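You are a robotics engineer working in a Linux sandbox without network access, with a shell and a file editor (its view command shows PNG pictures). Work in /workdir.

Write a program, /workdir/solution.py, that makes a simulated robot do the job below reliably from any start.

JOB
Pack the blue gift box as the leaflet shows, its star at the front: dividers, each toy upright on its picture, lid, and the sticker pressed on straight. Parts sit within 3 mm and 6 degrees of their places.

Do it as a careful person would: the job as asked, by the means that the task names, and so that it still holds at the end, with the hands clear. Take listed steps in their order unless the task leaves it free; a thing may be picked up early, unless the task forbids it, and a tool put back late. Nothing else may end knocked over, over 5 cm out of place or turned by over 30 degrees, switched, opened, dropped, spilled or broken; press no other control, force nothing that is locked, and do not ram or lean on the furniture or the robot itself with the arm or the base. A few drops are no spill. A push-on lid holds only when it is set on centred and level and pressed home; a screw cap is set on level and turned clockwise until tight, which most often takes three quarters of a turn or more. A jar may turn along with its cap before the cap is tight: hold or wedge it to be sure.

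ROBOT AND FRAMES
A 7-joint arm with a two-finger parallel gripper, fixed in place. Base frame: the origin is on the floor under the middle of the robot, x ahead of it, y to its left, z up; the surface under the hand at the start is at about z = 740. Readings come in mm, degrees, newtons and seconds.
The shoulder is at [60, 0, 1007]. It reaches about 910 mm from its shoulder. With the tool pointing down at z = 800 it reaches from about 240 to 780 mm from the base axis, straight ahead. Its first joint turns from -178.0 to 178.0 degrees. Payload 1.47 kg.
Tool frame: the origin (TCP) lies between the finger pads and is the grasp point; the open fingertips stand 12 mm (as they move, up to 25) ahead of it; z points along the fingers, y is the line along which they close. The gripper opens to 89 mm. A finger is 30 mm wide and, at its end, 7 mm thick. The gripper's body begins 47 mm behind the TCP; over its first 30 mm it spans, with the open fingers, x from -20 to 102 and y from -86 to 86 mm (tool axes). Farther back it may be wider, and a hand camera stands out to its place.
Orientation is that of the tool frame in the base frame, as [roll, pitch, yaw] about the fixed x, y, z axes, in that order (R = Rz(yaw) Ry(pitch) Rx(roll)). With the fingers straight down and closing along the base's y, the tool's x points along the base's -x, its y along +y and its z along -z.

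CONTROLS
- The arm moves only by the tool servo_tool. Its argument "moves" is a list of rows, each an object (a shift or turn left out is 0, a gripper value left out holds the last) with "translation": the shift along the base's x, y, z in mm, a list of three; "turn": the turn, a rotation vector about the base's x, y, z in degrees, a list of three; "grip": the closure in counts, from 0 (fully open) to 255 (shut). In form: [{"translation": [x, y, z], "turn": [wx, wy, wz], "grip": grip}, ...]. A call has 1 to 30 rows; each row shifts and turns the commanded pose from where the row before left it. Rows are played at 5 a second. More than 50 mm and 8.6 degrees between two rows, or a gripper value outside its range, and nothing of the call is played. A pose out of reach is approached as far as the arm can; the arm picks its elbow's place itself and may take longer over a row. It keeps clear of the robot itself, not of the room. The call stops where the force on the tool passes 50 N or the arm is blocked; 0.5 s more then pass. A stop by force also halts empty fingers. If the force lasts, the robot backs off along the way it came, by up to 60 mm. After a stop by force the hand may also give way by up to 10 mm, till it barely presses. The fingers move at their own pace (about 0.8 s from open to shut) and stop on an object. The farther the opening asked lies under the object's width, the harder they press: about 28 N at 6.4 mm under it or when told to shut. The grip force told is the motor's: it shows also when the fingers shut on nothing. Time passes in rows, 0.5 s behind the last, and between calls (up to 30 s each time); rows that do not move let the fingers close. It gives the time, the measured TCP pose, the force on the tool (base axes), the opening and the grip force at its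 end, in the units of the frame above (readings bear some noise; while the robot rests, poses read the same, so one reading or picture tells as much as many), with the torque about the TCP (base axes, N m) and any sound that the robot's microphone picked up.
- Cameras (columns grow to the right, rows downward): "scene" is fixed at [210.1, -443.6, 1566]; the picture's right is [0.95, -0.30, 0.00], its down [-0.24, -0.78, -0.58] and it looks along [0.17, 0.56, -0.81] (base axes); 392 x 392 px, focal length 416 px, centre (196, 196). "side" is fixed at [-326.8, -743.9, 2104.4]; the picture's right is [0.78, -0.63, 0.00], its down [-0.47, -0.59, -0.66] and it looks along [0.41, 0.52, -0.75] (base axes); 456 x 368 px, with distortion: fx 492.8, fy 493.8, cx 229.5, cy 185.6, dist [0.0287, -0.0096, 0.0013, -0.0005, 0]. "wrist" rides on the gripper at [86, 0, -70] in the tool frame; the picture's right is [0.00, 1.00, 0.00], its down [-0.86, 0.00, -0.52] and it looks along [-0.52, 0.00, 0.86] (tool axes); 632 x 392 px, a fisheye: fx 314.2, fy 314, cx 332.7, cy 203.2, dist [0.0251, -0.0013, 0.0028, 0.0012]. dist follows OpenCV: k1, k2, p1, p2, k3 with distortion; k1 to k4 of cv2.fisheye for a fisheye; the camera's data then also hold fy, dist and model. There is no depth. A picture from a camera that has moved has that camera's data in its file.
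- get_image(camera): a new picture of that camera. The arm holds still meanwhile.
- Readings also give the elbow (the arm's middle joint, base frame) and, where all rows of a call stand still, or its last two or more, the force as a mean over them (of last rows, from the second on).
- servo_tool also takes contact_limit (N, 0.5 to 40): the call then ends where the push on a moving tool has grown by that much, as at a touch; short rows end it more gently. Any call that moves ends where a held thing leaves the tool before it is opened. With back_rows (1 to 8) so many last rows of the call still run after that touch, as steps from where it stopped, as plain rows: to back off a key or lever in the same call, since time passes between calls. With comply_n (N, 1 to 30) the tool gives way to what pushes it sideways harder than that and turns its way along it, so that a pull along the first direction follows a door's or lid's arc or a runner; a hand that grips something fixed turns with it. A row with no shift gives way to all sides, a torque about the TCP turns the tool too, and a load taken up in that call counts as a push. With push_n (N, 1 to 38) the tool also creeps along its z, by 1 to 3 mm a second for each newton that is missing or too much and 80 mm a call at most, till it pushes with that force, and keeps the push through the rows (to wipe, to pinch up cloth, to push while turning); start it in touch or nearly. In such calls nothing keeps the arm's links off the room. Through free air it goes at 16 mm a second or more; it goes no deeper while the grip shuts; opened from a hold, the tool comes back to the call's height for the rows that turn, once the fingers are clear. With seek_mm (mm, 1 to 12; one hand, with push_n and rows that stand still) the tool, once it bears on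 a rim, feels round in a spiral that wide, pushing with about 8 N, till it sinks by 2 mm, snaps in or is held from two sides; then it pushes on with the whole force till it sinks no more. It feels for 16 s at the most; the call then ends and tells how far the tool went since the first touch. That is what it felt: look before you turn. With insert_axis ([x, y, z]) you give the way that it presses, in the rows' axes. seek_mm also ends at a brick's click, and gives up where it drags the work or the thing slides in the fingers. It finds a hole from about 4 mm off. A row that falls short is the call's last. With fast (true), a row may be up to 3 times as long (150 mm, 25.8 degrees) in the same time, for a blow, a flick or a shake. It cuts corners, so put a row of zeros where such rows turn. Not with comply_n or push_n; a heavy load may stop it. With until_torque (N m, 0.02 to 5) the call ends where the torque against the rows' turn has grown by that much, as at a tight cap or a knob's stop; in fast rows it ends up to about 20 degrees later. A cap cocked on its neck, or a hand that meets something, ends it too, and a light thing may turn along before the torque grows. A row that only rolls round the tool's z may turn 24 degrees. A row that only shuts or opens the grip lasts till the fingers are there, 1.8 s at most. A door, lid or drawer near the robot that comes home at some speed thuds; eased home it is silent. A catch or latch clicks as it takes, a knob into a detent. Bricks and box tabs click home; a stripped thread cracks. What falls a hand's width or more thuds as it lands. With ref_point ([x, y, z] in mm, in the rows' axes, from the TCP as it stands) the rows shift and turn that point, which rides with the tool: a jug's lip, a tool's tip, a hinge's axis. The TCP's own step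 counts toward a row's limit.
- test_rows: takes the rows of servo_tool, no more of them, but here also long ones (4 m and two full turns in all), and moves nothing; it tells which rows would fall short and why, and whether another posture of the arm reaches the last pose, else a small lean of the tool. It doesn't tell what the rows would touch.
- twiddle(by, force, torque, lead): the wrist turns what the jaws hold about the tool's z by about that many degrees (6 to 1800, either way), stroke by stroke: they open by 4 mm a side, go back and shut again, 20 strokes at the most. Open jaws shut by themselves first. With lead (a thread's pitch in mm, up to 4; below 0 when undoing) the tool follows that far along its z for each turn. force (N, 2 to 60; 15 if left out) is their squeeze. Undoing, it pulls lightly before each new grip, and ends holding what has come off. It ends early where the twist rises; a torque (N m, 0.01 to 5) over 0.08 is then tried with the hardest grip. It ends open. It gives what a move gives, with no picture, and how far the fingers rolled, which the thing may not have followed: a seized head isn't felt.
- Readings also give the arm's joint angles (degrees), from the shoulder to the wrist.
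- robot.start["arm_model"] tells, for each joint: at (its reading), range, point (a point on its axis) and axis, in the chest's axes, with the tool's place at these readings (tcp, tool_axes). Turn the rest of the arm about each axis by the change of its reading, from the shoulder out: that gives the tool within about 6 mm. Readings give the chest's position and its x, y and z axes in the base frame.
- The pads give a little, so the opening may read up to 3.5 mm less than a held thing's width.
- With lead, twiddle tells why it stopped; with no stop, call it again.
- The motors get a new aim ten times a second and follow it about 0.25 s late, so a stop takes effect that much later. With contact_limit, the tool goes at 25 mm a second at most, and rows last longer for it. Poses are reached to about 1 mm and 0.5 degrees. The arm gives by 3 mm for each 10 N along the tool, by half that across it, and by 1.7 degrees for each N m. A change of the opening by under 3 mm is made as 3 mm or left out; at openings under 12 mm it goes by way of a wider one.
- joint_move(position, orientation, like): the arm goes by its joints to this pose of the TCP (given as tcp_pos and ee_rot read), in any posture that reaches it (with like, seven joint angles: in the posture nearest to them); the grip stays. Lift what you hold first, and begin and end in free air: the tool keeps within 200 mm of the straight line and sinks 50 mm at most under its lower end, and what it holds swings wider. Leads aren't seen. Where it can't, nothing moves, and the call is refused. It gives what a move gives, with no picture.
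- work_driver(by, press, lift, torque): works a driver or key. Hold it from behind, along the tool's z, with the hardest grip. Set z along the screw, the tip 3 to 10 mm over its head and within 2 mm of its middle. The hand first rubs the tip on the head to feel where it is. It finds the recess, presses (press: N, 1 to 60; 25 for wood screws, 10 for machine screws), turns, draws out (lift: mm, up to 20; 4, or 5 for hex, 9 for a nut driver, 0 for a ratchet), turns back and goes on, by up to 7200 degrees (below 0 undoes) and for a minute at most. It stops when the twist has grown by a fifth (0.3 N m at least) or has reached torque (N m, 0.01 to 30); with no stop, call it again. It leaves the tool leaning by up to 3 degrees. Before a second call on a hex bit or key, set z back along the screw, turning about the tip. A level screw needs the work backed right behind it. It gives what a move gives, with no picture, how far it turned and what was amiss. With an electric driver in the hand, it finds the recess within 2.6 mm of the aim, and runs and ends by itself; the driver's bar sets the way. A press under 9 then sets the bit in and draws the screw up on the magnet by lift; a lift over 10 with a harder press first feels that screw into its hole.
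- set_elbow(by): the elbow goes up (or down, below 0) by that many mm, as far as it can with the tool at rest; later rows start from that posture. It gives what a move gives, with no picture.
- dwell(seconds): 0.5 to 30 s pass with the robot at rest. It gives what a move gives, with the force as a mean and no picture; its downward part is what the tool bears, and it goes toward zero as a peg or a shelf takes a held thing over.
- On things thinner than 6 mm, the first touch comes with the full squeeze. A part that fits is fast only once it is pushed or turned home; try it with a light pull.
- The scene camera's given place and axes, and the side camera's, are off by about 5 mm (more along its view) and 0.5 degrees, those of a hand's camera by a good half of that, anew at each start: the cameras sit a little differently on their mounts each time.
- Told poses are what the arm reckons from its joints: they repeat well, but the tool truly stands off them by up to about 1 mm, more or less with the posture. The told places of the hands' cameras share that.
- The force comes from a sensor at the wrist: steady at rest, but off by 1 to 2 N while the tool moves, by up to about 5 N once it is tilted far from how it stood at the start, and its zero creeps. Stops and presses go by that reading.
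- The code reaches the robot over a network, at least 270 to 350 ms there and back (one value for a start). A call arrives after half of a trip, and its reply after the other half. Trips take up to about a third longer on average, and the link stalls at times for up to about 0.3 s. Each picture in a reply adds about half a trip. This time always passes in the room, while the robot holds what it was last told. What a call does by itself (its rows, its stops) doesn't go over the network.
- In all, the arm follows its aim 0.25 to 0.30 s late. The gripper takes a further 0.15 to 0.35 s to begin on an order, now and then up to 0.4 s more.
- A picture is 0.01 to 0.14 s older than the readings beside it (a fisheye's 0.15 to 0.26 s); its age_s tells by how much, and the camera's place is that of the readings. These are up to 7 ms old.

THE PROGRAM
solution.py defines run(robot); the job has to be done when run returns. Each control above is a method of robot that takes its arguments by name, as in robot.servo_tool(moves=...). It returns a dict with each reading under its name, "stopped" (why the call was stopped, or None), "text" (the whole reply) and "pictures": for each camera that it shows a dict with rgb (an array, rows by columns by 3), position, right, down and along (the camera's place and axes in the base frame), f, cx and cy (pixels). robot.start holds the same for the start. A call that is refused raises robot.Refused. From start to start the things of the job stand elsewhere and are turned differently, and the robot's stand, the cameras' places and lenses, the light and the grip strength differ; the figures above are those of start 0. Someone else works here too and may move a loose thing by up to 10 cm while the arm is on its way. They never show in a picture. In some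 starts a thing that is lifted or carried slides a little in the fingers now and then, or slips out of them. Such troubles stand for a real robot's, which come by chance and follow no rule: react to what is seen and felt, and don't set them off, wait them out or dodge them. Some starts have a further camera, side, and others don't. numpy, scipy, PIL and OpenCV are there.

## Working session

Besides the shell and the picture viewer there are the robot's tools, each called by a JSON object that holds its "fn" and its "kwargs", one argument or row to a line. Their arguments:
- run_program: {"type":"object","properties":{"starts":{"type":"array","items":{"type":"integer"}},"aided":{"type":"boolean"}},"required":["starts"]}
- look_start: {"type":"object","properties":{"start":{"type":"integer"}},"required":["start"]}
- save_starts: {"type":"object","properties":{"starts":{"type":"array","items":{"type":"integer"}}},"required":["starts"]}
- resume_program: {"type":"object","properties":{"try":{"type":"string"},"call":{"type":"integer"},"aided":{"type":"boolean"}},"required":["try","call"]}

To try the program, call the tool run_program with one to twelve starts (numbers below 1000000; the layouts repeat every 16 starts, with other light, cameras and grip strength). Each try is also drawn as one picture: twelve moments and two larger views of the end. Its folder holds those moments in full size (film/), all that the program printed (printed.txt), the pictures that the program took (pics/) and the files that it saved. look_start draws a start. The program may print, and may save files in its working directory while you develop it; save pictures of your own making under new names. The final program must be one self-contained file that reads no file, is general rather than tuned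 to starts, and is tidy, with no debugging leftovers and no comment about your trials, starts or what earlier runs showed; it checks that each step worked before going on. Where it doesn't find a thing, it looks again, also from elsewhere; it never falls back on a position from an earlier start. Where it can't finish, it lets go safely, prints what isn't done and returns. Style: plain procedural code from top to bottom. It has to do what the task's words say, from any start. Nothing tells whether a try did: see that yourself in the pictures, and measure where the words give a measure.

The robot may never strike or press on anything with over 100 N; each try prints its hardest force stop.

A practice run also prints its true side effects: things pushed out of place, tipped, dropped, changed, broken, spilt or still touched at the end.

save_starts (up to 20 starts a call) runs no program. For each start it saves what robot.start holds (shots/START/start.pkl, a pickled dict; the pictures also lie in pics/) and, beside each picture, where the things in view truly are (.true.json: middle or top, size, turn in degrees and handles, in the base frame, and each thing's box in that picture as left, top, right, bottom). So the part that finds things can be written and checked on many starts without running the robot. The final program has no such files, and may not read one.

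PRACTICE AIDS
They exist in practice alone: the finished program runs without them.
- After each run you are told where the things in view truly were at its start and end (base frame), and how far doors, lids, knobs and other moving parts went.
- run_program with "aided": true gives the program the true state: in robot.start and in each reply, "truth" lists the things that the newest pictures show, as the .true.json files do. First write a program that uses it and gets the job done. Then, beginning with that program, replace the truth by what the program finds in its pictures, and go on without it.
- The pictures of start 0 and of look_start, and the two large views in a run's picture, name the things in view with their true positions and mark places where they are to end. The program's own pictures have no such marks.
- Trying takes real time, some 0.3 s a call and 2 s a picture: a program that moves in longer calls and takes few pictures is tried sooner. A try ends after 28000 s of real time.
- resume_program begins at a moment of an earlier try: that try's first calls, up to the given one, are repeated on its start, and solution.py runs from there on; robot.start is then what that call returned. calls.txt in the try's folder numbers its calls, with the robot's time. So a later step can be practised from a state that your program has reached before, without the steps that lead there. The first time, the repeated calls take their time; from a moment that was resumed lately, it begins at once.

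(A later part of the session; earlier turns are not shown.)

```bash
cd /workdir && cat src/a_head.py src/c_loose.py src/e_plan.py
```

```text
"""Packs the blue gift box: dividers, nine toys, lid and sticker.

Everything is found with the wrist camera. Lengths are in mm and angles in degrees.
A pose is a pair (place, axes) in the base frame.
"""
from functools import partial
from itertools import product

import cv2
import numpy as np
from scipy.optimize import linear_sum_assignment
from scipy.spatial.transform import Rotation

UP = np.array([0.0, 0.0, 1.0])
SHOULDER = np.array([60.0, 0.0, 1007.0])
CAMERA = np.array([86.2, 0.0, -70.25]), Rotation.from_euler('ZX', [90, -31.15], True).as_matrix()

# Colour classes: log(R/G), log(G/B) and log brightness against the table, then their spreads.
COLOURS = {
    'wood': (0.12, 0.27, 0.0, 0.04, 0.06, 0.35),
    'white': (0.0, 0.07, 0.25, 0.04, 0.07, 0.4),
    'dark': (-0.05, -0.05, -1.05, 0.07, 0.09, 0.35),
    'blue': (-0.26, -0.5, -0.45, 0.13, 0.15, 0.5),
    'yellow': (0.19, 1.0, 0.0, 0.06, 0.35, 0.45),
    'red': (0.98, 0.12, -0.5, 0.25, 0.12, 0.5),
    'green': (-0.65, 0.5, -0.5, 0.2, 0.12, 0.5),
    'teal': (-0.7, 0.02, -0.3, 0.25, 0.09, 0.5),
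    'purple': (0.32, -0.44, -0.45, 0.09, 0.14, 0.4),
    'pink': (0.46, -0.2, 0.05, 0.12, 0.08, 0.4),
    'orange': (0.58, 0.72, -0.1, 0.1, 0.18, 0.4),
    'brown': (0.31, 0.35, -0.55, 0.06, 0.12, 0.35),
}
CLASS = {name: k for k, name in enumerate(COLOURS)}

# Toys are turned shapes: (height, radius) along the outline and (upper height, colour) of the bands.
TOYS = {
    'skittle': ([(0, 11.8), (11, 15), (30.5, 7.5), (38, 7), (40, 8.2), (44, 8.7), (47.5, 7.8), (50, 5.4), (53, 1)],
                [(35, 'red'), (38.5, 'white'), (54, 'red')]),
    'tree': ([(0, 13.6), (6, 13.6), (6.1, 18), (20, 10.5), (21.5, 14.5), (34, 8.3), (36, 9), (45, 9), (53, 0.5)],
             [(6, 'brown'), (54, 'green')]),
    'rocket': ([(0, 17), (13, 11), (42, 11), (48, 7), (53, 1)],
               [(13, 'red'), (42, 'blue'), (54, 'white')]),
    'bell': ([(0, 18.5), (8, 13.5), (22, 11.5), (27, 6), (29, 5), (37, 6.3), (47, 6.3), (51, 3)],
             [(29, 'yellow'), (54, 'brown')]),
    'lighthouse': ([(0, 16), (35, 11), (35.1, 8.7), (45, 8.7), (45.1, 9.7), (52.5, 0.5)],
                   [(11.5, 'white'), (19.5, 'red'), (35.1, 'white'), (45, 'yellow'), (54, 'dark')]),
    'toadstool': ([(0, 12.5), (33, 8), (33.1, 16), (40, 16), (48.5, 8), (52, 1)],
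                  [(33, 'white'), (54, 'orange')]),
    'drum': ([(0, 16), (5.5, 16), (5.6, 14.3), (40.5, 14.3), (40.6, 16), (45.3, 16), (45.4, 13.5), (46.3, 13.5)],
             [(5.5, 'yellow'), (40.5, 'purple'), (45.4, 'yellow'), (54, 'white')]),
    'cupcake': ([(0, 12), (19.5, 16.5), (19.6, 17.3), (29.5, 16.7), (31, 12), (41, 10.5), (43.5, 4), (47, 4.8),
                 (52.5, 1)],
                [(19.5, 'white'), (44, 'pink'), (54, 'red')]),
    'tower': ([(0, 15.3), (6, 15.3), (8, 11.5), (36, 11.5), (36.1, 14), (45, 14), (45.1, 11), (53, 0.5)],
              [(36, 'teal'), (45.1, 'white'), (54, 'teal')]),
}
# Dividers: length, colour, and place in the box (x, y, yaw).
DIVIDERS = {'back divider': (169, 'white', (0, 24.75, 0)), 'front divider': (169, 'white', (0, -24.75, 0)),
            'right divider': (151, 'yellow', (27.75, 0, 90)), 'left divider': (151, 'yellow', (-27.75, 0, 90))}
CELLS = [(x, y) for y in (49.5, 0, -49.5) for x in (55.5, 0, -55.5)]
# How far above a toy's foot the fingertips take it.
GRIP_HEIGHT = {'drum': 41.0, 'tower': 40.0, 'toadstool': 38.0}
STICKER_HEIGHT = 75.5
# Half the length and width of the ground that things cover.
FOOTPRINTS = {'box': (88, 79), 'lid': (92, 83), 'sticker': (20, 20), 'leaflet': (200, 150),
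              **dict.fromkeys(DIVIDERS, (90, 8))}

# Spreads of a fit (shift and turn in the thing's own axes) for a thing that stands on something level.
STANDING = (15, 15, 0, 0, 0, 8)
# How far the hand can pitch before more than its fingertips touch the table.
PITCHES = (-55, 47)

W = {'table': 740.0, 'mount': np.zeros(6), 'wood': np.array([150.0, 132.0, 100.0]),
     'seen': {}, 'home': {}, 'fallen': set(), 'failed': [], 'closed': False, 'miss': np.zeros(3)}
ARM = {}
LOAD = {}


class Trouble(Exception):
    """A step did not work out."""


def require(fine, trouble):
    if not fine:
        raise Trouble(trouble)


# ---------------------------------------------------------------- things that lie or lean in any way

def any_toy_pose(views, kind, place):
    """The best fit of a toy about the first view's line of sight to a place, and its score. In doubt it stands."""
    rings, classes = toy_rings(kind)
    camera = eye(views[0])[0]
    leans = [about_z(yaw) @ turn([0, lean, 0]) for lean, step in ((0, 360), (45, 45), (90, 30), (135, 45), (180, 360))
             for yaw in range(0, 360, step)]

    def rated(poses, spot):
        parts = [window(view, spot, 2.0) for view in views]
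        return [(pose, sum(cover(rings[:, ::2], classes, pose, part)[0].sum() for part in parts)) for pose in poses]

    starts = []
    for height in (14, 32, 50, 70, 95):
        spot = place + (camera - place) * (W['table'] + height - place[2]) / (camera[2] - place[2])
        starts += rated([(spot + shift * axes[:, 2], axes) for axes in leans for shift in (-7, 7)], spot)
    fits = [fit_toy(views, kind, pose, (20, 20, 20, 40, 40, 0), 1.5)[0] for pose, _ in ranked(starts)[:5]]
    pose = ranked(rated([fit], fit[0])[0] for fit in fits)[0][0]
    pose, agreement = fit_toy(views, kind, pose, (20, 20, 20, 40, 40, 0), 0.7)
    score = np.sqrt(max(agreement, 0.05) * likeness(views, kind, pose)) * (toy_foot(kind, pose) < W['table'] + 82)
    standing = fit_toy(views, kind, upright(*pose[0][:2], 26 + 4 * within_box(pose[0])), (20, 20, 0, 0, 0, 0), 1.0)[0]
    (_, gain), (_, standing_gain) = rated([pose, standing], pose[0])
    return standing if standing_gain > 0.82 * gain else pose, score


def hunt(views, terms, near, wobble):
    """The poses about a place that put marks on their colours, by a random search."""
    random = np.random.default_rng(0)
    middle = terms[0][0].mean(0)

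    def worth(x):
        axes = Rotation.from_euler('xyz', x[:, 3:], True).as_matrix()
        score = np.zeros(len(x))
        for (marks, _, weight), layer in zip(terms, layers):
            points = x[:, None, :3] + (marks - middle) @ axes.transpose(0, 2, 1)
            score += weight * np.mean([sample(one, project(view, points)) for view, one in zip(views, layer)], (0, 2))
            score -= 0.02 * (weight > 0) * np.maximum(W['table'] - points[..., 2].min(1), 0)
        return score

    x = random.uniform(-1, 1, (30000, 6)) * [100, 100, 48, wobble, 60, 90] + [*near[:2], W['table'] + 50, 0, 0, 0]
    for blur, keep, rounds in ((6, 1500, 50), (3, 600, 80), (1.5, 150, 80)):
        layers = [[cv2.GaussianBlur(share(view, names) * view['free'] + 0.4 * (1 - view['free']), (0, 0), blur)
                   for view in views] for _, names, _ in terms]
        x = x[np.argsort(-np.concatenate([worth(batch) for batch in np.array_split(x, 20)]))[:keep]]
        scores = worth(x)
        for _ in range(rounds):
            tried = x + random.normal(0, blur, x.shape) * [1, 1, 1, 3, 0.7, 0.7] * random.uniform(0.3, 1.6, (keep, 1))
            gained = worth(tried)
            x[gained > scores], scores = tried[gained > scores], np.maximum(gained, scores)
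    found = []
    for one, score in ranked(zip(x, scores)):
        axes = Rotation.from_euler('xyz', one[3:], True).as_matrix()
        pose = one[:3] - axes @ middle, axes
        if all(np.greater(apart(pose, other), (6, 15)).any() for other, _ in found):
            found.append((pose, score))
    return found[:4]


def other_edge(divider):
    return nudged(divider, np.array([0, 0, -36, 180, 0, 0]))


def slot_contrast(views, kind, pose):
    """How much more the faces show slots where a divider at this pose has them than at its other edge."""
    def shown(view, heights):
        slots = grid((-aside, aside), (0,), heights)[:, None]
        inside, beside = (np.log(sample(view['rgb'], project(view, outward(pose, slots + grid(xs, (0,))))) + 10)
                          for xs in (np.linspace(-1.5, 1.5, 5), (-6, 6)))
        return np.linalg.norm(inside - beside.mean(1, keepdims=True), axis=-1).max(1).mean()

    aside, sign = (27.75, 1) if DIVIDERS[kind][0] > 160 else (24.75, -1)
    return sign * np.mean([shown(view, (-5, -8, -11)) - shown(view, (-25, -28, -31)) for view in views])


def stamp(view, points, size):
    """A mask of the pixels about some points."""
    rows, columns = view['free'].shape
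    hits = np.histogram2d(*project(view, points).T, (np.arange(columns + 1) - 0.5, np.arange(rows + 1) - 0.5))[0].T
    return cv2.dilate(np.uint8(hits > 0), np.ones((size, size))) > 0


def divider_face(kind, step):
    half = DIVIDERS[kind][0] / 2
    return grid(np.arange(step / 2 - half, half, step), (0,), np.arange(step / 2 - 36, 0, step))


def without_lookalikes(view, kind):
    """The view without what else has a divider's colour: its twin, the box's lining and all that reaches the border."""
    colour, box = DIVIDERS[kind][1], W['seen']['box']
    known = np.zeros(view['free'].shape, bool)
    for name, pose in W['seen'].items():
        if name in DIVIDERS and name != kind and DIVIDERS[name][1] == colour:
            known |= stamp(view, outward(pose, divider_face(name, 1.5)), 7)
    if colour == 'white':
        pictures = np.vstack([marks[classes != CLASS['white']] + [*W['cells'][toy], 0]
                              for toy, (marks, classes) in zip(TOYS, map(floor_picture, TOYS))])
        opening = grid(range(-85, 86), range(-76, 77), (62,))
        known |= stamp(view, outward(box, opening), 3) & ~stamp(view, outward(box, pictures), 3)
        others = np.uint8((share(view, [colour]) > 0.4) & ~known)
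        labels = cv2.connectedComponents(cv2.dilate(others, np.ones((5, 5))))[1]
        border = np.concatenate([labels[0], labels[-1], labels[:, 0], labels[:, -1]])
        known |= np.isin(labels, border[border > 0])
    return dict(view, free=view['free'] * ~known)


def face_share(views, kind, pose):
    """How much of a divider's face, where the views show it, has its colour."""
    face = outward(pose, divider_face(kind, 3))
    coloured = total = 0
    for view in views:
        camera, pixels = eye(view)[0], project(view, face)
        weights = sample(view['free'], pixels) * unhidden(camera, face, face, kind, 0)
        weights = weights * abs(unit(face - camera) @ pose[1][:, 1])
        coloured, total = coloured + weights @ sample(share(view, [DIVIDERS[kind][1]]), pixels), total + weights.sum()
    return coloured / (total + 60)


def any_divider_pose(views, kind, place):
    length, colour, _ = DIVIDERS[kind]
    xs = np.linspace(3 - length / 2, length / 2 - 3, 12)
    halo = np.vstack([grid(xs[::2], (0,), (-42, 6)), grid(xs[1::2], (-7, 7), (-18,)),
                      grid((-length / 2 - 6, length / 2 + 6), (0,), range(-30, -5, 6))])
    terms = [(grid(xs, (0,), (-4, -18, -32)), [colour], 1.0), (halo, [colour], -0.7)]
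    telling = [without_lookalikes(view, kind) for view in views]
    fits = []
    for pose, _ in hunt(telling, terms, place, 90):
        pose, agreement = fit_edges(telling, partial(plate_edges, kind, pose), pose, (8, 8, 8, 15, 8, 8), 8)
        pose = pose if slot_contrast(views, kind, pose) > 0 else other_edge(pose)
        fits.append((pose, np.sqrt(agreement) * face_share(telling, kind, pose)))
    return ranked(fits)[0]


def any_lid_pose(views, kind, place):
    terms = [(marks[::5] + 22 * UP, names, weight) for marks, names, weight in pattern(kind)[2]]
    return ranked(fit_edges(views, lid_edges, turned(pose, yaw * UP), (10, 10, 15, 8, 8, 8), 14)
                  for pose, _ in hunt(views, terms, place, 50) for yaw in (0, 90))[0]


def on_table(place):
    """True for a place in front of the robot and of the leaflet, and no higher than things can lie."""
    behind = (abs(inward(W['seen']['leaflet'], place)[:2]) < (260, 140)).all()
    return (200 < np.hypot(*(place - SHOULDER)[:2]) < 830 and -60 < bearing(place) < 120
            and place[2] < W['table'] + 115 and not behind)


def any_pose(views, kind, place):
    """The likeliest pose of a toy, a divider or the lid near a place, and its score."""
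    finder = any_toy_pose if kind in TOYS else any_divider_pose if kind in DIVIDERS else any_lid_pose
    pose, score = finder(best_views(views, place, 4), kind, place)
    return pose, score * on_table(pose[0])


# ---------------------------------------------------------------- choosing a hold

def obstacles(kind, near):
    """Points on what stands about a place, apart from the thing of this kind, from its upper outlines down."""
    shapes = {'box': np.vstack([frame_marks(88, 79) + 62 * UP, frame_marks(85, 76) + 62 * UP,
                                frame_marks(82, 73) + 40 * UP]),
              'lid': np.vstack([frame_marks(45, 10) + 44 * UP, grid(range(-91, 92, 13), range(-81, 82, 9), (22,))]),
              'sticker': np.vstack([frame_marks(22, 28), grid(range(-56, 57, 14), range(-3, 108, 11))]),
              'leaflet': np.vstack([grid(range(-230, 231, 20), (0.3 * z - 150,), (z,)) for z in range(50, 301, 50)]),
              **{name: frame_marks(length / 2, 1.5) for name, (length, _, _) in DIVIDERS.items()},
              **{name: toy_rings(name)[0][1:, ::2].reshape(-1, 3) for name in TOYS}}
    rack = grid(range(-48, 49, 12), (-17, -6, 6, 17), (-23,))
    tops = np.vstack([outward(pose, shapes[name]) for name, pose in W['seen'].items() if name != kind]
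                     + [outward(pose, rack) for name, pose in W['home'].items() if name in DIVIDERS])
    distances = np.linalg.norm((tops - near)[:, :2], axis=1)
    points = np.vstack([tops[distances < (45 if drop % 12 else 130 if drop else 400)] - drop * UP
                        for drop in range(0, 60, 3)])
    return points[points[:, 2] > W['table'] + 4]


def clearance(tool, opening, points):
    """How far the hand at a pose stays from the points; below zero where they are in its way."""
    x, y, z = inward(tool, points).T
    tip, half = tip_reach(opening), opening / 2
    parts = ((0, 15, half + 7, tip), (0, 15, half + 11.5, tip - 17), (0, 16, half + 17, tip - 38),
             (0, 18, half + 28, tip - 48), (41, 61, 60 + 0.6 * half, -47), (0, 46, 46, -77))
    gaps = np.array([[abs(x - middle) - long, abs(y) - wide, z - front] for middle, long, wide, front in parts])
    return (np.linalg.norm(np.maximum(gaps, 0), axis=1) + np.minimum(gaps.max(1), 0)).min()


def effort(tool):
    """What speaks against a tool pose in free air: the limits of the arm, and grasps that failed there."""
    strain = max(205 - stretch(tool), stretch(raised(tool, 30)) - 638, 0)
    twist = max(abs(roll(tool)) - 150 + (180 - tilt(tool)) / 1.5, 0)
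    failures = sum(abs(place - tool[0]).max() < 12 and abs(axes - tool[1]).max() < 0.3 for place, axes in W['failed'])
    return 3 * strain + strain ** 2 / 3 + 20 * twist + abs(roll(tool)) / 30 + 80 * failures


def awkwardness(tool, opening, around):
    """What speaks against a tool pose among things."""
    gap = clearance(tool, opening, around)
    return max(12 - gap, 0) ** 2 + 50 * max(1.5 - gap, 0) + effort(tool)


def steep_enough(axes):
    return axes[2, 2] < -0.56 and PITCHES[0] <= -np.degrees(np.arcsin(axes[2, 0])) <= PITCHES[1]


def backed(tool, distance):
    """The tool pose a distance higher up, in the plane between the fingers."""
    return tool[0] + distance * unit(UP - tool[1][:, 1] * tool[1][2, 1]), tool[1]


def tip_height(tool, opening):
    """The height of the fingertips' lowest corner."""
    return outward(tool, grid((-15, 15), (-opening / 2 - 7, opening / 2 + 7), (tip_reach(opening),)))[:, 2].min()


def kept_above(tool, opening, level):
    return backed(tool, max(level - tip_height(tool, opening), 0) / np.sqrt(1 - tool[1][2, 1] ** 2))


def bite(tool, width, points):
    """How far inside the outline of the pads the deepest of these points lies."""
    x, _, z = inward(tool, points).T
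    return np.minimum(15 - abs(x), tip_reach(width) - z).max()


def toy_width(kind, low, high):
    return 2 * np.interp(np.arange(low, high), *np.array(TOYS[kind][0]).T, right=0).max()


def toy_grasp(kind, pose):
    """The grasp of a standing toy, and its opening, that keeps the hand clear of the neighbours and the arm at ease."""
    height = GRIP_HEIGHT.get(kind, 37.5)
    tips, width = pose[0] + (height - 26) * UP, toy_width(kind, height, 52)
    around = obstacles(kind, tips)
    around = around[(around[:, 2] > tips[2] - 15) & (np.linalg.norm(around - tips, axis=1) < 220)]
    around = np.vstack([around, tips - 100 * UP])
    front = heading(W['seen']['box'][1][:, 0])
    options = []
    for yaw, pitch, lean in product(range(0, 360, 15), (0, -7, 7, -14, 14, -21, 21, -28), (0, -6, 6)):
        axes = pointing(front + yaw, pitch) @ turn([lean, 0, 0])
        for spare, aside in product((14, 8), (0, -6, 6) if within_box(tips) and yaw % 90 == 0 else (0,)):
            grasp = tips_at(tips + aside * pointing(front + yaw)[:, 0], axes, width)
            cost = awkwardness(grasp, width + spare, around) + abs(pitch) + 20 * abs(lean) - 5 * spare + 5 * abs(aside)
            options.append(((grasp, width + spare), -cost))
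    return ranked(options)[0][0]


def toy_holds(kind, pose):
    """The ways to take a toy that lies or leans, across its axis or end to end: (path, opening, its pose, cost)."""
    pose = pose[0], about_z(heading(pose[1][:, 2])) @ turn([0, tilt(pose), 0])
    level = toy_foot(kind, pose) + 1
    for height, spin, slant in product((42, 26, 11), range(0, 360, 15), range(-180, 180, 10)):
        axes = pose[1] @ pointing(spin, slant)
        if steep_enough(axes) and (height - 26) * np.cos(np.radians(slant)) > -3:
            width = toy_width(kind, height - 12, height + 12)
            core = outward(pose, grid((0,), (0,), height - np.r_[20:33:2]))
            stands = PITCHES[0] - 10 < slant < PITCHES[1] + 10
            for depth, spare in product((6, 12), (7, 14)):
                tool = kept_above(tips_at(core[3] + depth * axes[:, 2], axes, width), width + spare, level)
                depth = bite(tool, width, core)
                if depth > 3.5:
                    cost = (100 * (not stands) + max(abs(slant) - 50, 0) / 4 + 15 * (height != 42)
                            - 4 * min(depth, 8) - 3 * spare + (180 - tilt(tool)) / 4)
                    yield [backed(tool, 45), tool], width + spare, turned(pose, spin * UP), cost
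    length = TOYS[kind][0][-1][0]
    middle = outward(pose, (0, 0, length / 2 - 26))
    for spin, side, aside in product(range(0, 360, 10), (90, -90), (0, -8, 8)):
        axes = pose[1] @ about_z(spin) @ turn([side, 0, 0])
        if steep_enough(axes):
            tool = kept_above(tips_at(middle + axes @ [aside, 0, 9], axes, length), length + 10, level)
            if bite(tool, length, outward(pose, [(0, 0, length - 26)])) > 4:
                yield [backed(tool, 45), tool], length + 10, pose, 120 + abs(aside) + (180 - tilt(tool)) / 4


def snug_hold(kind, pose, around):
    """A hold, from a random search, for a toy that has little room: (path, opening, toy's pose, clearance)."""
    rings = toy_rings(kind, 6)[0]
    skin = outward(pose, np.linspace(rings[:-1], rings[1:], 15).reshape(-1, 3))

    def rated(values):
        yaw, pitch, lean, aside, depth = values
        axes = pointing(yaw, pitch) @ turn([lean, 0, 0])
        tips = pose[0] + axes @ [aside, 0, depth]
        x, y, z = inward((tips, axes), skin).T
        inside = np.minimum(15 - abs(x), -z)
        if inside.max() < 5 or not steep_enough(axes):
            return (values, None), -1e6
        spanned, gripped, bitten = (y[inside > margin] for margin in (-1, 0, 4))
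        opening = np.ptp(spanned) + 4
        tool = tips_at(tips + axes[:, 1] * (spanned.max() + spanned.min()) / 2, axes, opening)
        gap = min(clearance(tool, opening, around), tip_height(tool, opening) - W['table'])
        skew = np.degrees(np.arcsin(abs(axes[:, 1] @ pose[1][:, 2])))
        width = np.ptp(gripped)
        cost = (30 * max(width - np.ptp(bitten), 0.3) + 25 * max(14 - width, 0) + opening - width
                + min(skew, 90 - skew) ** 2 / 15 + (180 - tilt(tool)) / 4
                + 6 * max(4 - gap, 0) ** 2 - 300 * min(gap, 0) + effort(tool))
        return (values, ([nudged(tool, ahead * np.eye(6)[2]) for ahead in (-45, 0, 3.5)], opening, pose, gap)), -cost

    found = [rated(values) for values in np.random.uniform(-1, 1, (3000, 5)) * [180, 45, 30, 30, 25]]
    for keep, rounds, step in ((40, 40, 4), (12, 120, 2), (4, 200, 1)):
        found = ranked(found)[:keep]
        for _ in range(rounds):
            tried = [rated(values + np.random.normal(0, step, 5) * [2.5, 2.5, 1.5, 1, 1]) for (values, _), _ in found]
            found = [ranked(pair)[0] for pair in zip(found, tried)]
    return ranked(found)[0][0][1]


def scoop(edge, along, twist, side, pitch):
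    """The path on which the fingers get round a divider's edge and raise it by twist; and that edge's pose then."""
    risen = compose(turned(nudged(edge, -36 * np.eye(6)[2]), [twist, 0, 0]), (36 * UP, np.eye(3)))
    axes = risen[1] @ pointing(side, pitch)
    entry = tips_at(outward(edge, (along, 0, 0)) - risen[1] @ [0, 0.13 * twist, 11], axes, 3)
    return [(entry[0] + 35 * risen[1][:, 2], axes), entry, tips_at(outward(risen, (along, 0, -12)), axes, 3)], risen


def divider_holds(kind, pose):
    """The ways to take a divider, by its faces at either edge or across its width: (path, opening, its pose, cost)."""
    spots = np.linspace(-1, 1, 7) * (DIVIDERS[kind][0] / 2 - 10)
    for along, side, pitch in product(spots, (0, 180), range(-45, 46, 15)):
        cost = abs(along) / 2 + abs(pitch) / 2
        for upper, twist in product((True, False), range(-45, 46, 15)):
            edge = pose if upper else other_edge(pose)
            path, risen = scoop(edge, along, twist, side, pitch)
            opening = 16 + abs(twist) / 4.5
            raises = tilt(risen) <= tilt(edge) + 1
            if steep_enough(path[1][1]) and raises and tip_height(path[1], opening) > W['table'] + 1:
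                extra = abs(twist) * (0.5 + abs(along) / 45) + 200 * (not upper)
                yield path, opening, risen if upper else other_edge(risen), cost + extra
        for face, twist in product((90, -90), range(-20, 21, 10)):
            axes = pose[1] @ turn([face + twist, 0, 0]) @ pointing(side, pitch)
            if steep_enough(axes):
                tips = outward(pose, (along, 0, -18)) + (1.5 + 0.32 * abs(twist)) * axes[:, 2]
                tool = kept_above(tips_at(tips, axes, 36), 40, W['table'] - 0.3)
                edges = [outward(pose, grid(along + np.r_[-15:16:3], (0,), (z,))) for z in (0, -36)]
                if min(bite(tool, 36, points) for points in edges) > 0.5:
                    deeper = kept_above(backed(tool, -3.5), 40, W['table'] - 0.3)
                    yield [backed(tool, 30), tool, deeper], 46, pose, cost + 70 + 3 * abs(twist) + abs(pitch)


def best_hold(kind, holds, around):
    """Of the holds, the one that suits hand and arm best: (path, opening, the thing's pose, clearance)."""
    rated = [((path, opening, pose, clearance(path[1], opening, around)), -cost - awkwardness(path[1], opening, around))
             for path, opening, pose, cost in holds]
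    require(rated, f'the {kind} lies where the hand cannot take it')
    return ranked(rated)[0][0]
```

```bash
cd /workdir && cat src/d_move.py src/f_mend.py src/f_main.py
```

```text
# ---------------------------------------------------------------- moving

def pointing(yaw, pitch=0.0):
    """Tool axes with the fingers down and the camera looking toward yaw; pitch raises its gaze."""
    return about_z(yaw) @ turn([0, -pitch, 0]) @ np.diag([-1.0, 1.0, -1.0])


def polar(angle, radius, height):
    return np.append(SHOULDER[:2], W['table'] + height) + about_z(angle)[:, 0] * radius


def camera_at(place, height, axes):
    """The tool pose that has the camera at a height straight above a place."""
    return np.append(place[:2], W['table'] + height) - axes @ (CAMERA[0] + W['mount'][:3]), axes


def overhead(place, height, offset, pitch):
    """A tool pose from which the camera gazes at a place; offset is its yaw against the bearing."""
    axes = pointing(bearing(place) + offset, pitch)
    gaze = axes @ CAMERA[1][:, 2]
    return camera_at(place + gaze * (height - 30) / gaze[2], height, axes)


def tips_at(place, axes, width):
    """The tool pose that has the fingertips at a place."""
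    return place - tip_reach(width) * axes[:, 2], axes


def roll(pose):
    """About what the last joint reads at a tool pose."""
    return wrap(bearing(pose[0]) - heading(pose[1][:, 1]) - 90)


def easy_yaw(place, yaw):
    """Of yaw and its opposite, the one that keeps the last joint nearer its middle."""
    return yaw + 180 * (abs(roll((place, pointing(yaw)))) > 90)


def stretch(pose):
    """How far the wrist is from the shoulder at a tool pose."""
    along = pose[1][:, 2]
    flange = pose[0] - 247 * along - SHOULDER
    return np.linalg.norm(flange - 76 * unit(flange - along * (flange @ along)))


def reachable(pose):
    """The pose, drawn in toward the robot as far as the arm needs."""
    while stretch(pose) > 638:
        pose = pose[0] - 3 * about_z(bearing(pose[0]))[:, 0], pose[1]
    return pose


def roomy(pose):
    """The pose, pushed out from the robot until the arm need not fold up."""
    while stretch(pose) < 210:
        pose = pose[0] + 3 * about_z(bearing(pose[0]))[:, 0], pose[1]
    return pose


def give_up_load():
    """Notes that the load is to be sought below the hand, however it may lie. Gives its kind."""
    kind = LOAD['kind']
    W['seen'][kind] = upright(*outward(ARM['pose'], LOAD['held'][0])[:2], 26)
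    W['fallen'].add(kind)
    LOAD.clear()
    return kind


def note(reply, asked=None):
    """Keeps the readings and the commanded pose, and notices a lost load. True where nothing stopped the tool."""
    pose = np.array(reply['tcp_pos'], float), Rotation.from_euler('xyz', reply['ee_rot'], True).as_matrix()
    arrived = asked and not reply['stopped'] and np.less(apart(pose, asked), (2.5, 1.5)).all()
    ARM.update(pose=pose, aim=asked if arrived else pose, width=reply['width'], joints=np.array(reply['joint angles']))
    if LOAD and (ARM['width'] < LOAD['narrowest'] or 'left the tool' in str(reply['stopped'])):
        raise Trouble(f'the {give_up_load()} slipped out of the fingers')
    return not reply['stopped']


def follow(robot, poses, step, **limits):
    """Goes through the poses on straight lines, step mm to a row. True where nothing stopped the tool."""
    rows = []
    for start, end in zip([ARM['aim']] + poses, poses):
        shift = end[0] - start[0]
        spin = Rotation.from_matrix(end[1] @ start[1].T).as_rotvec(degrees=True)
        count = int(max(np.linalg.norm(shift) / step, np.linalg.norm(spin) / 8)) + 1
        rows += [{'translation': (shift / count).tolist(), 'turn': (spin / count).tolist()}] * count
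    return all(note(robot.servo_tool(moves=rows[k:k + 30], **limits), poses[-1]) for k in range(0, len(rows), 30))


def move(robot, pose, step=45.0, **limits):
    return follow(robot, [pose], step, **limits)


def lift(robot, height, step=45.0, **limits):
    return move(robot, reachable(raised(ARM['aim'], height)), step, **limits)


def grip(robot, opening):
    counts = np.interp(opening, [0, 6.1, 10.7, 22.1, 32.8, 44.1, 66.8, 88.8], [255, 240, 224, 192, 160, 128, 64, 0])
    note(robot.servo_tool(moves=[{'grip': round(float(counts))}]), ARM['aim'])


def open_to(robot, opening):
    """Sets the opening of fingers that hold nothing."""
    if not LOAD and abs(ARM['width'] - opening) > 2:
        grip(robot, opening)


def usual_posture(pose):
    """About what the joints read at a tool pose with the elbow up."""
    return np.array([bearing(pose[0]), 10, 0, 115, 0, 60, roll(pose)])


def axes_at(robot, joints):
    """The tool's axes at these joint angles."""
    model = robot.start['arm_model']
    axes = np.array(model['tool_axes'], float).T
    for axis, change in zip(model['axis'][::-1], (joints - model['at'])[::-1]):
        axes = turn(np.multiply(axis, change)) @ axes
    return axes


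def by_joints(robot, pose, like):
    """Goes to a pose in the posture nearest to like, or on a straight line where that is refused."""
    angles = Rotation.from_matrix(pose[1]).as_euler('xyz', degrees=True)
    try:
        clear = note(robot.joint_move(position=pose[0].tolist(), orientation=angles.tolist(), like=like.tolist()), pose)
    except robot.Refused:
        clear = move(robot, pose)
    require(clear, 'the arm met something on its way')


def swing(robot, pose):
    """Goes by the joints, on an arc about the robot, and ends with the elbow up."""
    sweep = bearing(pose[0]) - bearing(ARM['pose'][0])
    legs = int(abs(sweep) / 75) + 1
    for leg in range(1, legs + 1):
        back = sweep * (leg / legs - 1)
        radius = np.hypot(*(pose[0] - SHOULDER)[:2]) if leg == legs else 430
        stop = polar(bearing(pose[0]) + back, radius, pose[0][2] - W['table']), about_z(back) @ pose[1]
        by_joints(robot, stop, usual_posture(stop))


def unfold(robot, pose):
    """Goes to a pose near by and, leg by leg, brings a wrist that has rolled over back to its usual posture."""
    start, joints = ARM['pose'][0], ARM['joints']
    for part in (0.2, 0.4, 0.6, 0.8):
        like = joints + part * (usual_posture(pose) - joints)
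        by_joints(robot, (start + part * (pose[0] - start), axes_at(robot, like)), like)
    swing(robot, pose)


def carry(robot, pose):
    """Takes the load across at a calm pace, and turns it the way that the last joint allows."""
    start, level = ARM['aim'], max(ARM['aim'][0][2], pose[0][2])
    spin = bearing(pose[0]) - bearing(start[0]) - roll(pose) + roll(start)
    start, end = (raised(stop, level - stop[0][2]) for stop in (start, pose))
    legs = [roomy((start[0] + part * (end[0] - start[0]), about_z(spin * (part - 1)) @ end[1]))
            for part in np.arange(2, 6) / 6]
    require(follow(robot, [reachable(stop) for stop in (start, *legs, end)], 25), 'the arm met something on its way')


def travel(robot, pose):
    """Goes to a pose above the things on the table."""
    distance, angle = apart(ARM['pose'], pose)
    if LOAD and (distance > 40 or angle > 20):
        carry(robot, pose)
    elif distance > 130 or angle > 45:
        level = W['table'] + 190
        if ARM['pose'][0][2] < level - 15:
            lift(robot, level - ARM['pose'][0][2])
        swing(robot, reachable(raised(pose, max(level - pose[0][2], 0))))
    require(move(robot, reachable(pose)), 'the arm met something on its way')
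    require(not LOAD or apart(ARM['pose'], reachable(pose))[0] < 15, 'the arm fell short')


def look(robot):
    return make_view(robot.get_image(camera='wrist')['pictures']['wrist'], ARM['width'])


def look_from(robot, pose):
    travel(robot, pose)
    return look(robot)


# ---------------------------------------------------------------- putting right what has fallen

def likely_places(views, kind):
    """Where to look for a fallen thing: where the views show its colours, where it has been, and in the box."""
    leaflet = [(W['seen']['leaflet'], FOOTPRINTS['leaflet'])]
    places = [pose[0] for pose, _ in scan(views, kind, 6 if kind in TOYS else 2, leaflet)]
    places += [poses[kind][0] for poses in (W['seen'], W['home']) if kind in poses]
    if kind in TOYS:
        others = [pose[0] for name, pose in W['seen'].items() if name in TOYS and name != kind]
        cells = outward(W['seen']['box'], [(x, y, 30) for x, y in CELLS])
        return places + [cell for cell in cells if all(np.linalg.norm(cell - other) > 20 for other in others)]
    return places + [W['seen']['box'][0]]


def close_up(robot, kind, place):
    """The likeliest pose of a thing near a place, and its score. Toys that it has pushed aside there are noted too."""
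    views = views_about(robot, place, 240)
    for name, pose in W['seen'].items():
        if name in TOYS and name not in W['fallen'] and np.linalg.norm(pose[0] - place) < 70:
            pushed, agreement = fit_toy(views, name, pose, (15, 15, 0, 0, 0, 0))
            W['seen'][name] = pushed if agreement > 0.1 else pose
    return any_pose(views, kind, place)


def search(robot, kind):
    """Finds a toy, a divider or the lid, however it lies."""
    sure, enough = (0.42, 0.2) if kind in TOYS else (0.55, 0.28)
    found = []
    for views in outlooks(robot, kind):
        tried = []
        for guess, score in ranked(any_pose(views, kind, place) for place in likely_places(views, kind)):
            new = all(np.linalg.norm(guess[0] - place) > 20 for place in tried)
            if new and len(tried) < 3 and score > 0.12:
                tried.append(guess[0])
                found = ranked(found + [close_up(robot, kind, guess[0])])
                if found[0][1] > sure:
                    return found[0][0]
    require(found and found[0][1] > enough, f'the {kind} was not found')
    return found[0][0]


def set_down(robot, tool, wider, asides=(0,)):
    """Carries the load to a tool pose, lowers it until it bears and opens the fingers. It feels aside for a slot."""
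    travel(robot, raised(tool, 85))
    move(robot, raised(tool, 60))
    for aside in asides:
        aim = outward(tool, (0, aside, 0)), tool[1]
        if aside:
            follow(robot, [raised(ARM['aim'], 4), raised(aim, ARM['aim'][0][2] + 4 - aim[0][2])], 3)
        if sink(robot, aim) < 6:
            break
    W['seen'][LOAD['kind']] = compose(ARM['aim'], LOAD['held'])
    LOAD.clear()
    grip(robot, ARM['width'] + wider)


def put_back(robot):
    """Returns the load to where it stood at first."""
    home = W['home'][LOAD['kind']]
    around = obstacles(LOAD['kind'], home[0])
    tools = [compose(turned(home, yaw * UP), inverse(LOAD['held'])) for yaw in (0, 180)]
    tool = min(tools, key=lambda one: awkwardness(one, 0, around[around[:, 2] > home[0][2] + 5]))
    set_down(robot, tool, 12, (0, 1, -1, 6.5) if LOAD['kind'] in DIVIDERS else (0,))
    let_go(robot, 0)


def toy_rest(kind):
    """The tool pose that stands the held toy on a free spot, or else lays it there so that the next hold can."""
    held, opening = LOAD['held'], ARM['width'] + 16
    slopes = {pitch: tilt(compose((UP, pointing(0, pitch)), held)) for pitch in range(PITCHES[0], PITCHES[1] + 1)}
    stands = min(slopes.values()) < 12
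    pitch = min(slopes, key=lambda pitch: abs(slopes[pitch] - 90 * (not stands)) + abs(pitch) / 20)
    homes = np.array([pose[0] for name, pose in W['home'].items() if name in TOYS])
    options = []
    for spot in np.unique((homes[:, None] + homes).reshape(-1, 3) / 2, axis=0):
        around = obstacles(kind, spot)
        crowding = max(60 - np.linalg.norm((around - spot)[:, :2], axis=1).min(), 0) ** 2 / 3
        for yaw in range(0, 360, 30):
            toy = spot, pointing(yaw, pitch) @ held[1]
            tool = compose(raised(toy, W['table'] - toy_foot(kind, toy)), inverse(held))
            tool = kept_above(tool, opening, W['table'])
            cost = awkwardness(tool, opening, around) + crowding + np.linalg.norm(spot - np.median(homes, 0)) / 5
            cost += 5 * max(240 - stretch(raised(tool, 85)), 0)
            if not stands:
                next_axes = [pointing(heading(toy[1][:, 2]) + side, lean) for side, lean in ((0, -45), (180, 45))]
                cost += min(awkwardness(tips_at(spot - 16 * UP, axes, 30), 40, around) for axes in next_axes)
            options.append((tool, -cost))
    return ranked(options)[0][0]


def shift_toy(robot, kind, pose):
    """Takes a toy, however it lies, to a free spot. It ends standing where the hold allows that."""
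    W['fallen'].add(kind)
    around = obstacles(kind, pose[0])
    hold = best_hold(kind, toy_holds(kind, pose), around)
    path, opening, pose, gap = hold if hold[3] > 2.5 else snug_hold(kind, pose, around)
    require(gap > -1, f'the {kind} lies where the hand cannot take it')
    open_to(robot, opening)
    take(robot, kind, pose, path, 6)
    set_down(robot, toy_rest(kind), 16)
    let_go(robot, 0)


def right_toy(robot, kind, pose):
    """Takes a toy one step toward standing. True where it stands."""
    floor = W['table'] + 4 * within_box(pose[0])
    pose = (pose[0], np.eye(3)) if tilt(pose) < 22 else pose
    gap = toy_foot(kind, pose) - floor
    W['seen'][kind] = pose = raised(pose, -gap * (gap < 5))
    if tilt(pose) > 0:
        shift_toy(robot, kind, pose)
    return tilt(pose) == 0


def drag(robot, kind, pose):
    """Drags a lying divider lengthwise under the fingertips. False, with nothing done, where that makes no room."""
    around, way = obstacles(kind, pose[0]), unit(pose[1][:, 0] * [1, 1, 0])
    middle = outward(pose, (0, 0, -18))

    def in_the_way(distance):
        return (abs((around - middle - distance * way) @ pose[1]) < (DIVIDERS[kind][0] / 2, 30, 12)).all(1).sum()

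    options = []
    for distance in (-81, -54, -27, 27, 54, 81):
        path, opening, _, gap = best_hold(kind, divider_holds(kind, (pose[0] + distance * way, pose[1])), around)
        tools = [tips_at(middle + along * way, pointing(easy_yaw(middle, heading(way))), 0) for along in (0, distance)]
        if in_the_way(distance) <= in_the_way(0) and min(gap, *(clearance(tool, 0, around) for tool in tools)) > 1:
            options.append((tools, -awkwardness(path[1], opening, around) - abs(distance)))
    if options:
        start, finish = ranked(options)[0][0]
        open_to(robot, 0)
        travel(robot, raised(start, 80))
        move(robot, raised(start, 25))
        sink(robot, start)
        move(robot, (ARM['aim'][0] + finish[0] - start[0], start[1]), 3, push_n=4)
        lift(robot, 80)
    return bool(options)


def lay_on_rim(robot, kind):
    """Lays the held divider across a corner of the box's rim, where a finger can get under its inner edge."""
    by_faces = ARM['width'] < 10
    held = other_edge(LOAD['held']) if by_faces else LOAD['held']
    around = obstacles(kind, W['seen']['box'][0])
    options = []
    for x, y, face in product((-1, 1), repeat=3):
        inside = unit(np.array([-x, -y, 0.0]))
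        rest = compose(W['seen']['box'], ([85 * x, 76 * y, 63.5] + 66 * inside,
                                          np.array([np.cross(face * UP, inside), face * UP, inside]).T))
        scoops = [scoop(rest, 0, -45 * face, side, 0) for side in (0, 180)]
        (_, entry, shut), risen = scoops[0]
        tool = compose(risen if by_faces else rest, inverse(held))
        cost = awkwardness(raised(tool, 20), 26, around) + min(awkwardness(path[1], 26, around) for path, _ in scoops)
        options.append(((tool, entry[0] - shut[0], risen[1][:, 2]), -cost - 1e6 * (tilt(tool) < 110)))
    tool, down, out = ranked(options)[0][0]
    set_down(robot, tool, 23 if by_faces else 10)
    if by_faces:
        follow(robot, [(tool[0] + down, tool[1]), (tool[0] + down + 35 * out, tool[1])], 3, contact_limit=8)
    let_go(robot, 0)


def right_divider(robot, kind, pose):
    """Takes a divider one step toward standing where the hand can take it in the usual way. True where it does."""
    around, middle = obstacles(kind, pose[0]), outward(pose, (0, 0, -18))
    if middle[2] < W['table'] + 5:
        flat = about_z(heading(pose[1][:, 0])) @ turn([90 * np.sign(pose[1][2, 1]), 0, 0])
        pose = upright(*middle[:2], 1.5)[0] + 18 * flat[:, 2], flat
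    if tilt(pose) < 6 and abs(pose[1][2, 0]) < 0.03 and clearance(divider_grasp(pose), 20, around) > 2:
        W['seen'][kind] = pose[0], about_z(heading(pose[1][:, 0]))
        return True
    path, opening, gripped, gap = best_hold(kind, divider_holds(kind, pose), around)
    if gap < 1.5 and abs(tilt(pose) - 90) < 40 and not within_box(middle) and drag(robot, kind, pose):
        return False
    open_to(robot, opening)
    take(robot, kind, gripped, path, 1.5)
    if ARM['width'] < 10 and LOAD['held'][1][2, 2] < 0:
        put_back(robot)
        return True
    lay_on_rim(robot, kind)
    return False


def right_lid(robot, kind, pose):
    """Sets the lid back on the table, unless it lies there."""
    if tilt(pose) < 3 and pose[0][2] < W['table'] + 4:
        W['seen'][kind] = upright(*pose[0][:2], 0, heading(pose[1][:, 0]))
        return True
    require(tilt(pose) < 50, 'the lid lies where the hand cannot take it')
    on_lid = compose(inverse(W['home'][kind]), lid_grasp(W['home'][kind]))
    grasp = min((compose(turned(pose, yaw * UP), on_lid) for yaw in (0, 180)), key=lambda tool: abs(roll(tool)))
    open_to(robot, 40)
    take(robot, kind, pose, [backed(grasp, 28), grasp], 12)
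    put_back(robot)
    return True


def recover(robot, kind):
    """Finds a thing that no longer stands where it stood, and works on it until it stands. Gives its pose."""
    step = right_toy if kind in TOYS else right_divider if kind in DIVIDERS else right_lid
    W['fallen'].add(kind)
    for _ in range(6):
        if kind != 'lid':
            find_box(robot)
        W['seen'][kind] = search(robot, kind)
        if step(robot, kind, W['seen'][kind]):
            W['fallen'].remove(kind)
            return W['seen'][kind]
    raise Trouble(f'the {kind} could not be put right')


# ---------------------------------------------------------------- the job

def persist(robot, step, *arguments):
    """Does a step. Where it goes wrong, frees the hand and tries again."""
    for left in range(5, -1, -1):
        try:
            return step(robot, *arguments)
        except (Trouble, ValueError, robot.Refused):
            try:
                free_hand(robot, not left)
            except Trouble:
                leave_here(robot)
            if not left:
                raise


def run(robot):
    note(robot.start)
    to_do = ['dividers', 'toys', 'lid', 'sticker']
    try:
        persist(robot, study_table)
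        for kind in DIVIDERS:
            persist(robot, fit_divider, kind)
        to_do.remove('dividers')
        # The second round finds any toy that was pushed off its picture in the meantime.
        for kind in 2 * list(W['cells']):
            persist(robot, pack_toy, kind)
        to_do.remove('toys')
        persist(robot, close_lid)
        persist(robot, press_lid)
        to_do.remove('lid')
        persist(robot, lay_sticker)
        require(persist(robot, press_sticker), 'the sticker is not straight on its place')
        print('The gift box is packed.')
    except (Trouble, ValueError, robot.Refused) as trouble:
        print(f'Not done: {", ".join(to_do)}, because {trouble}.')
```

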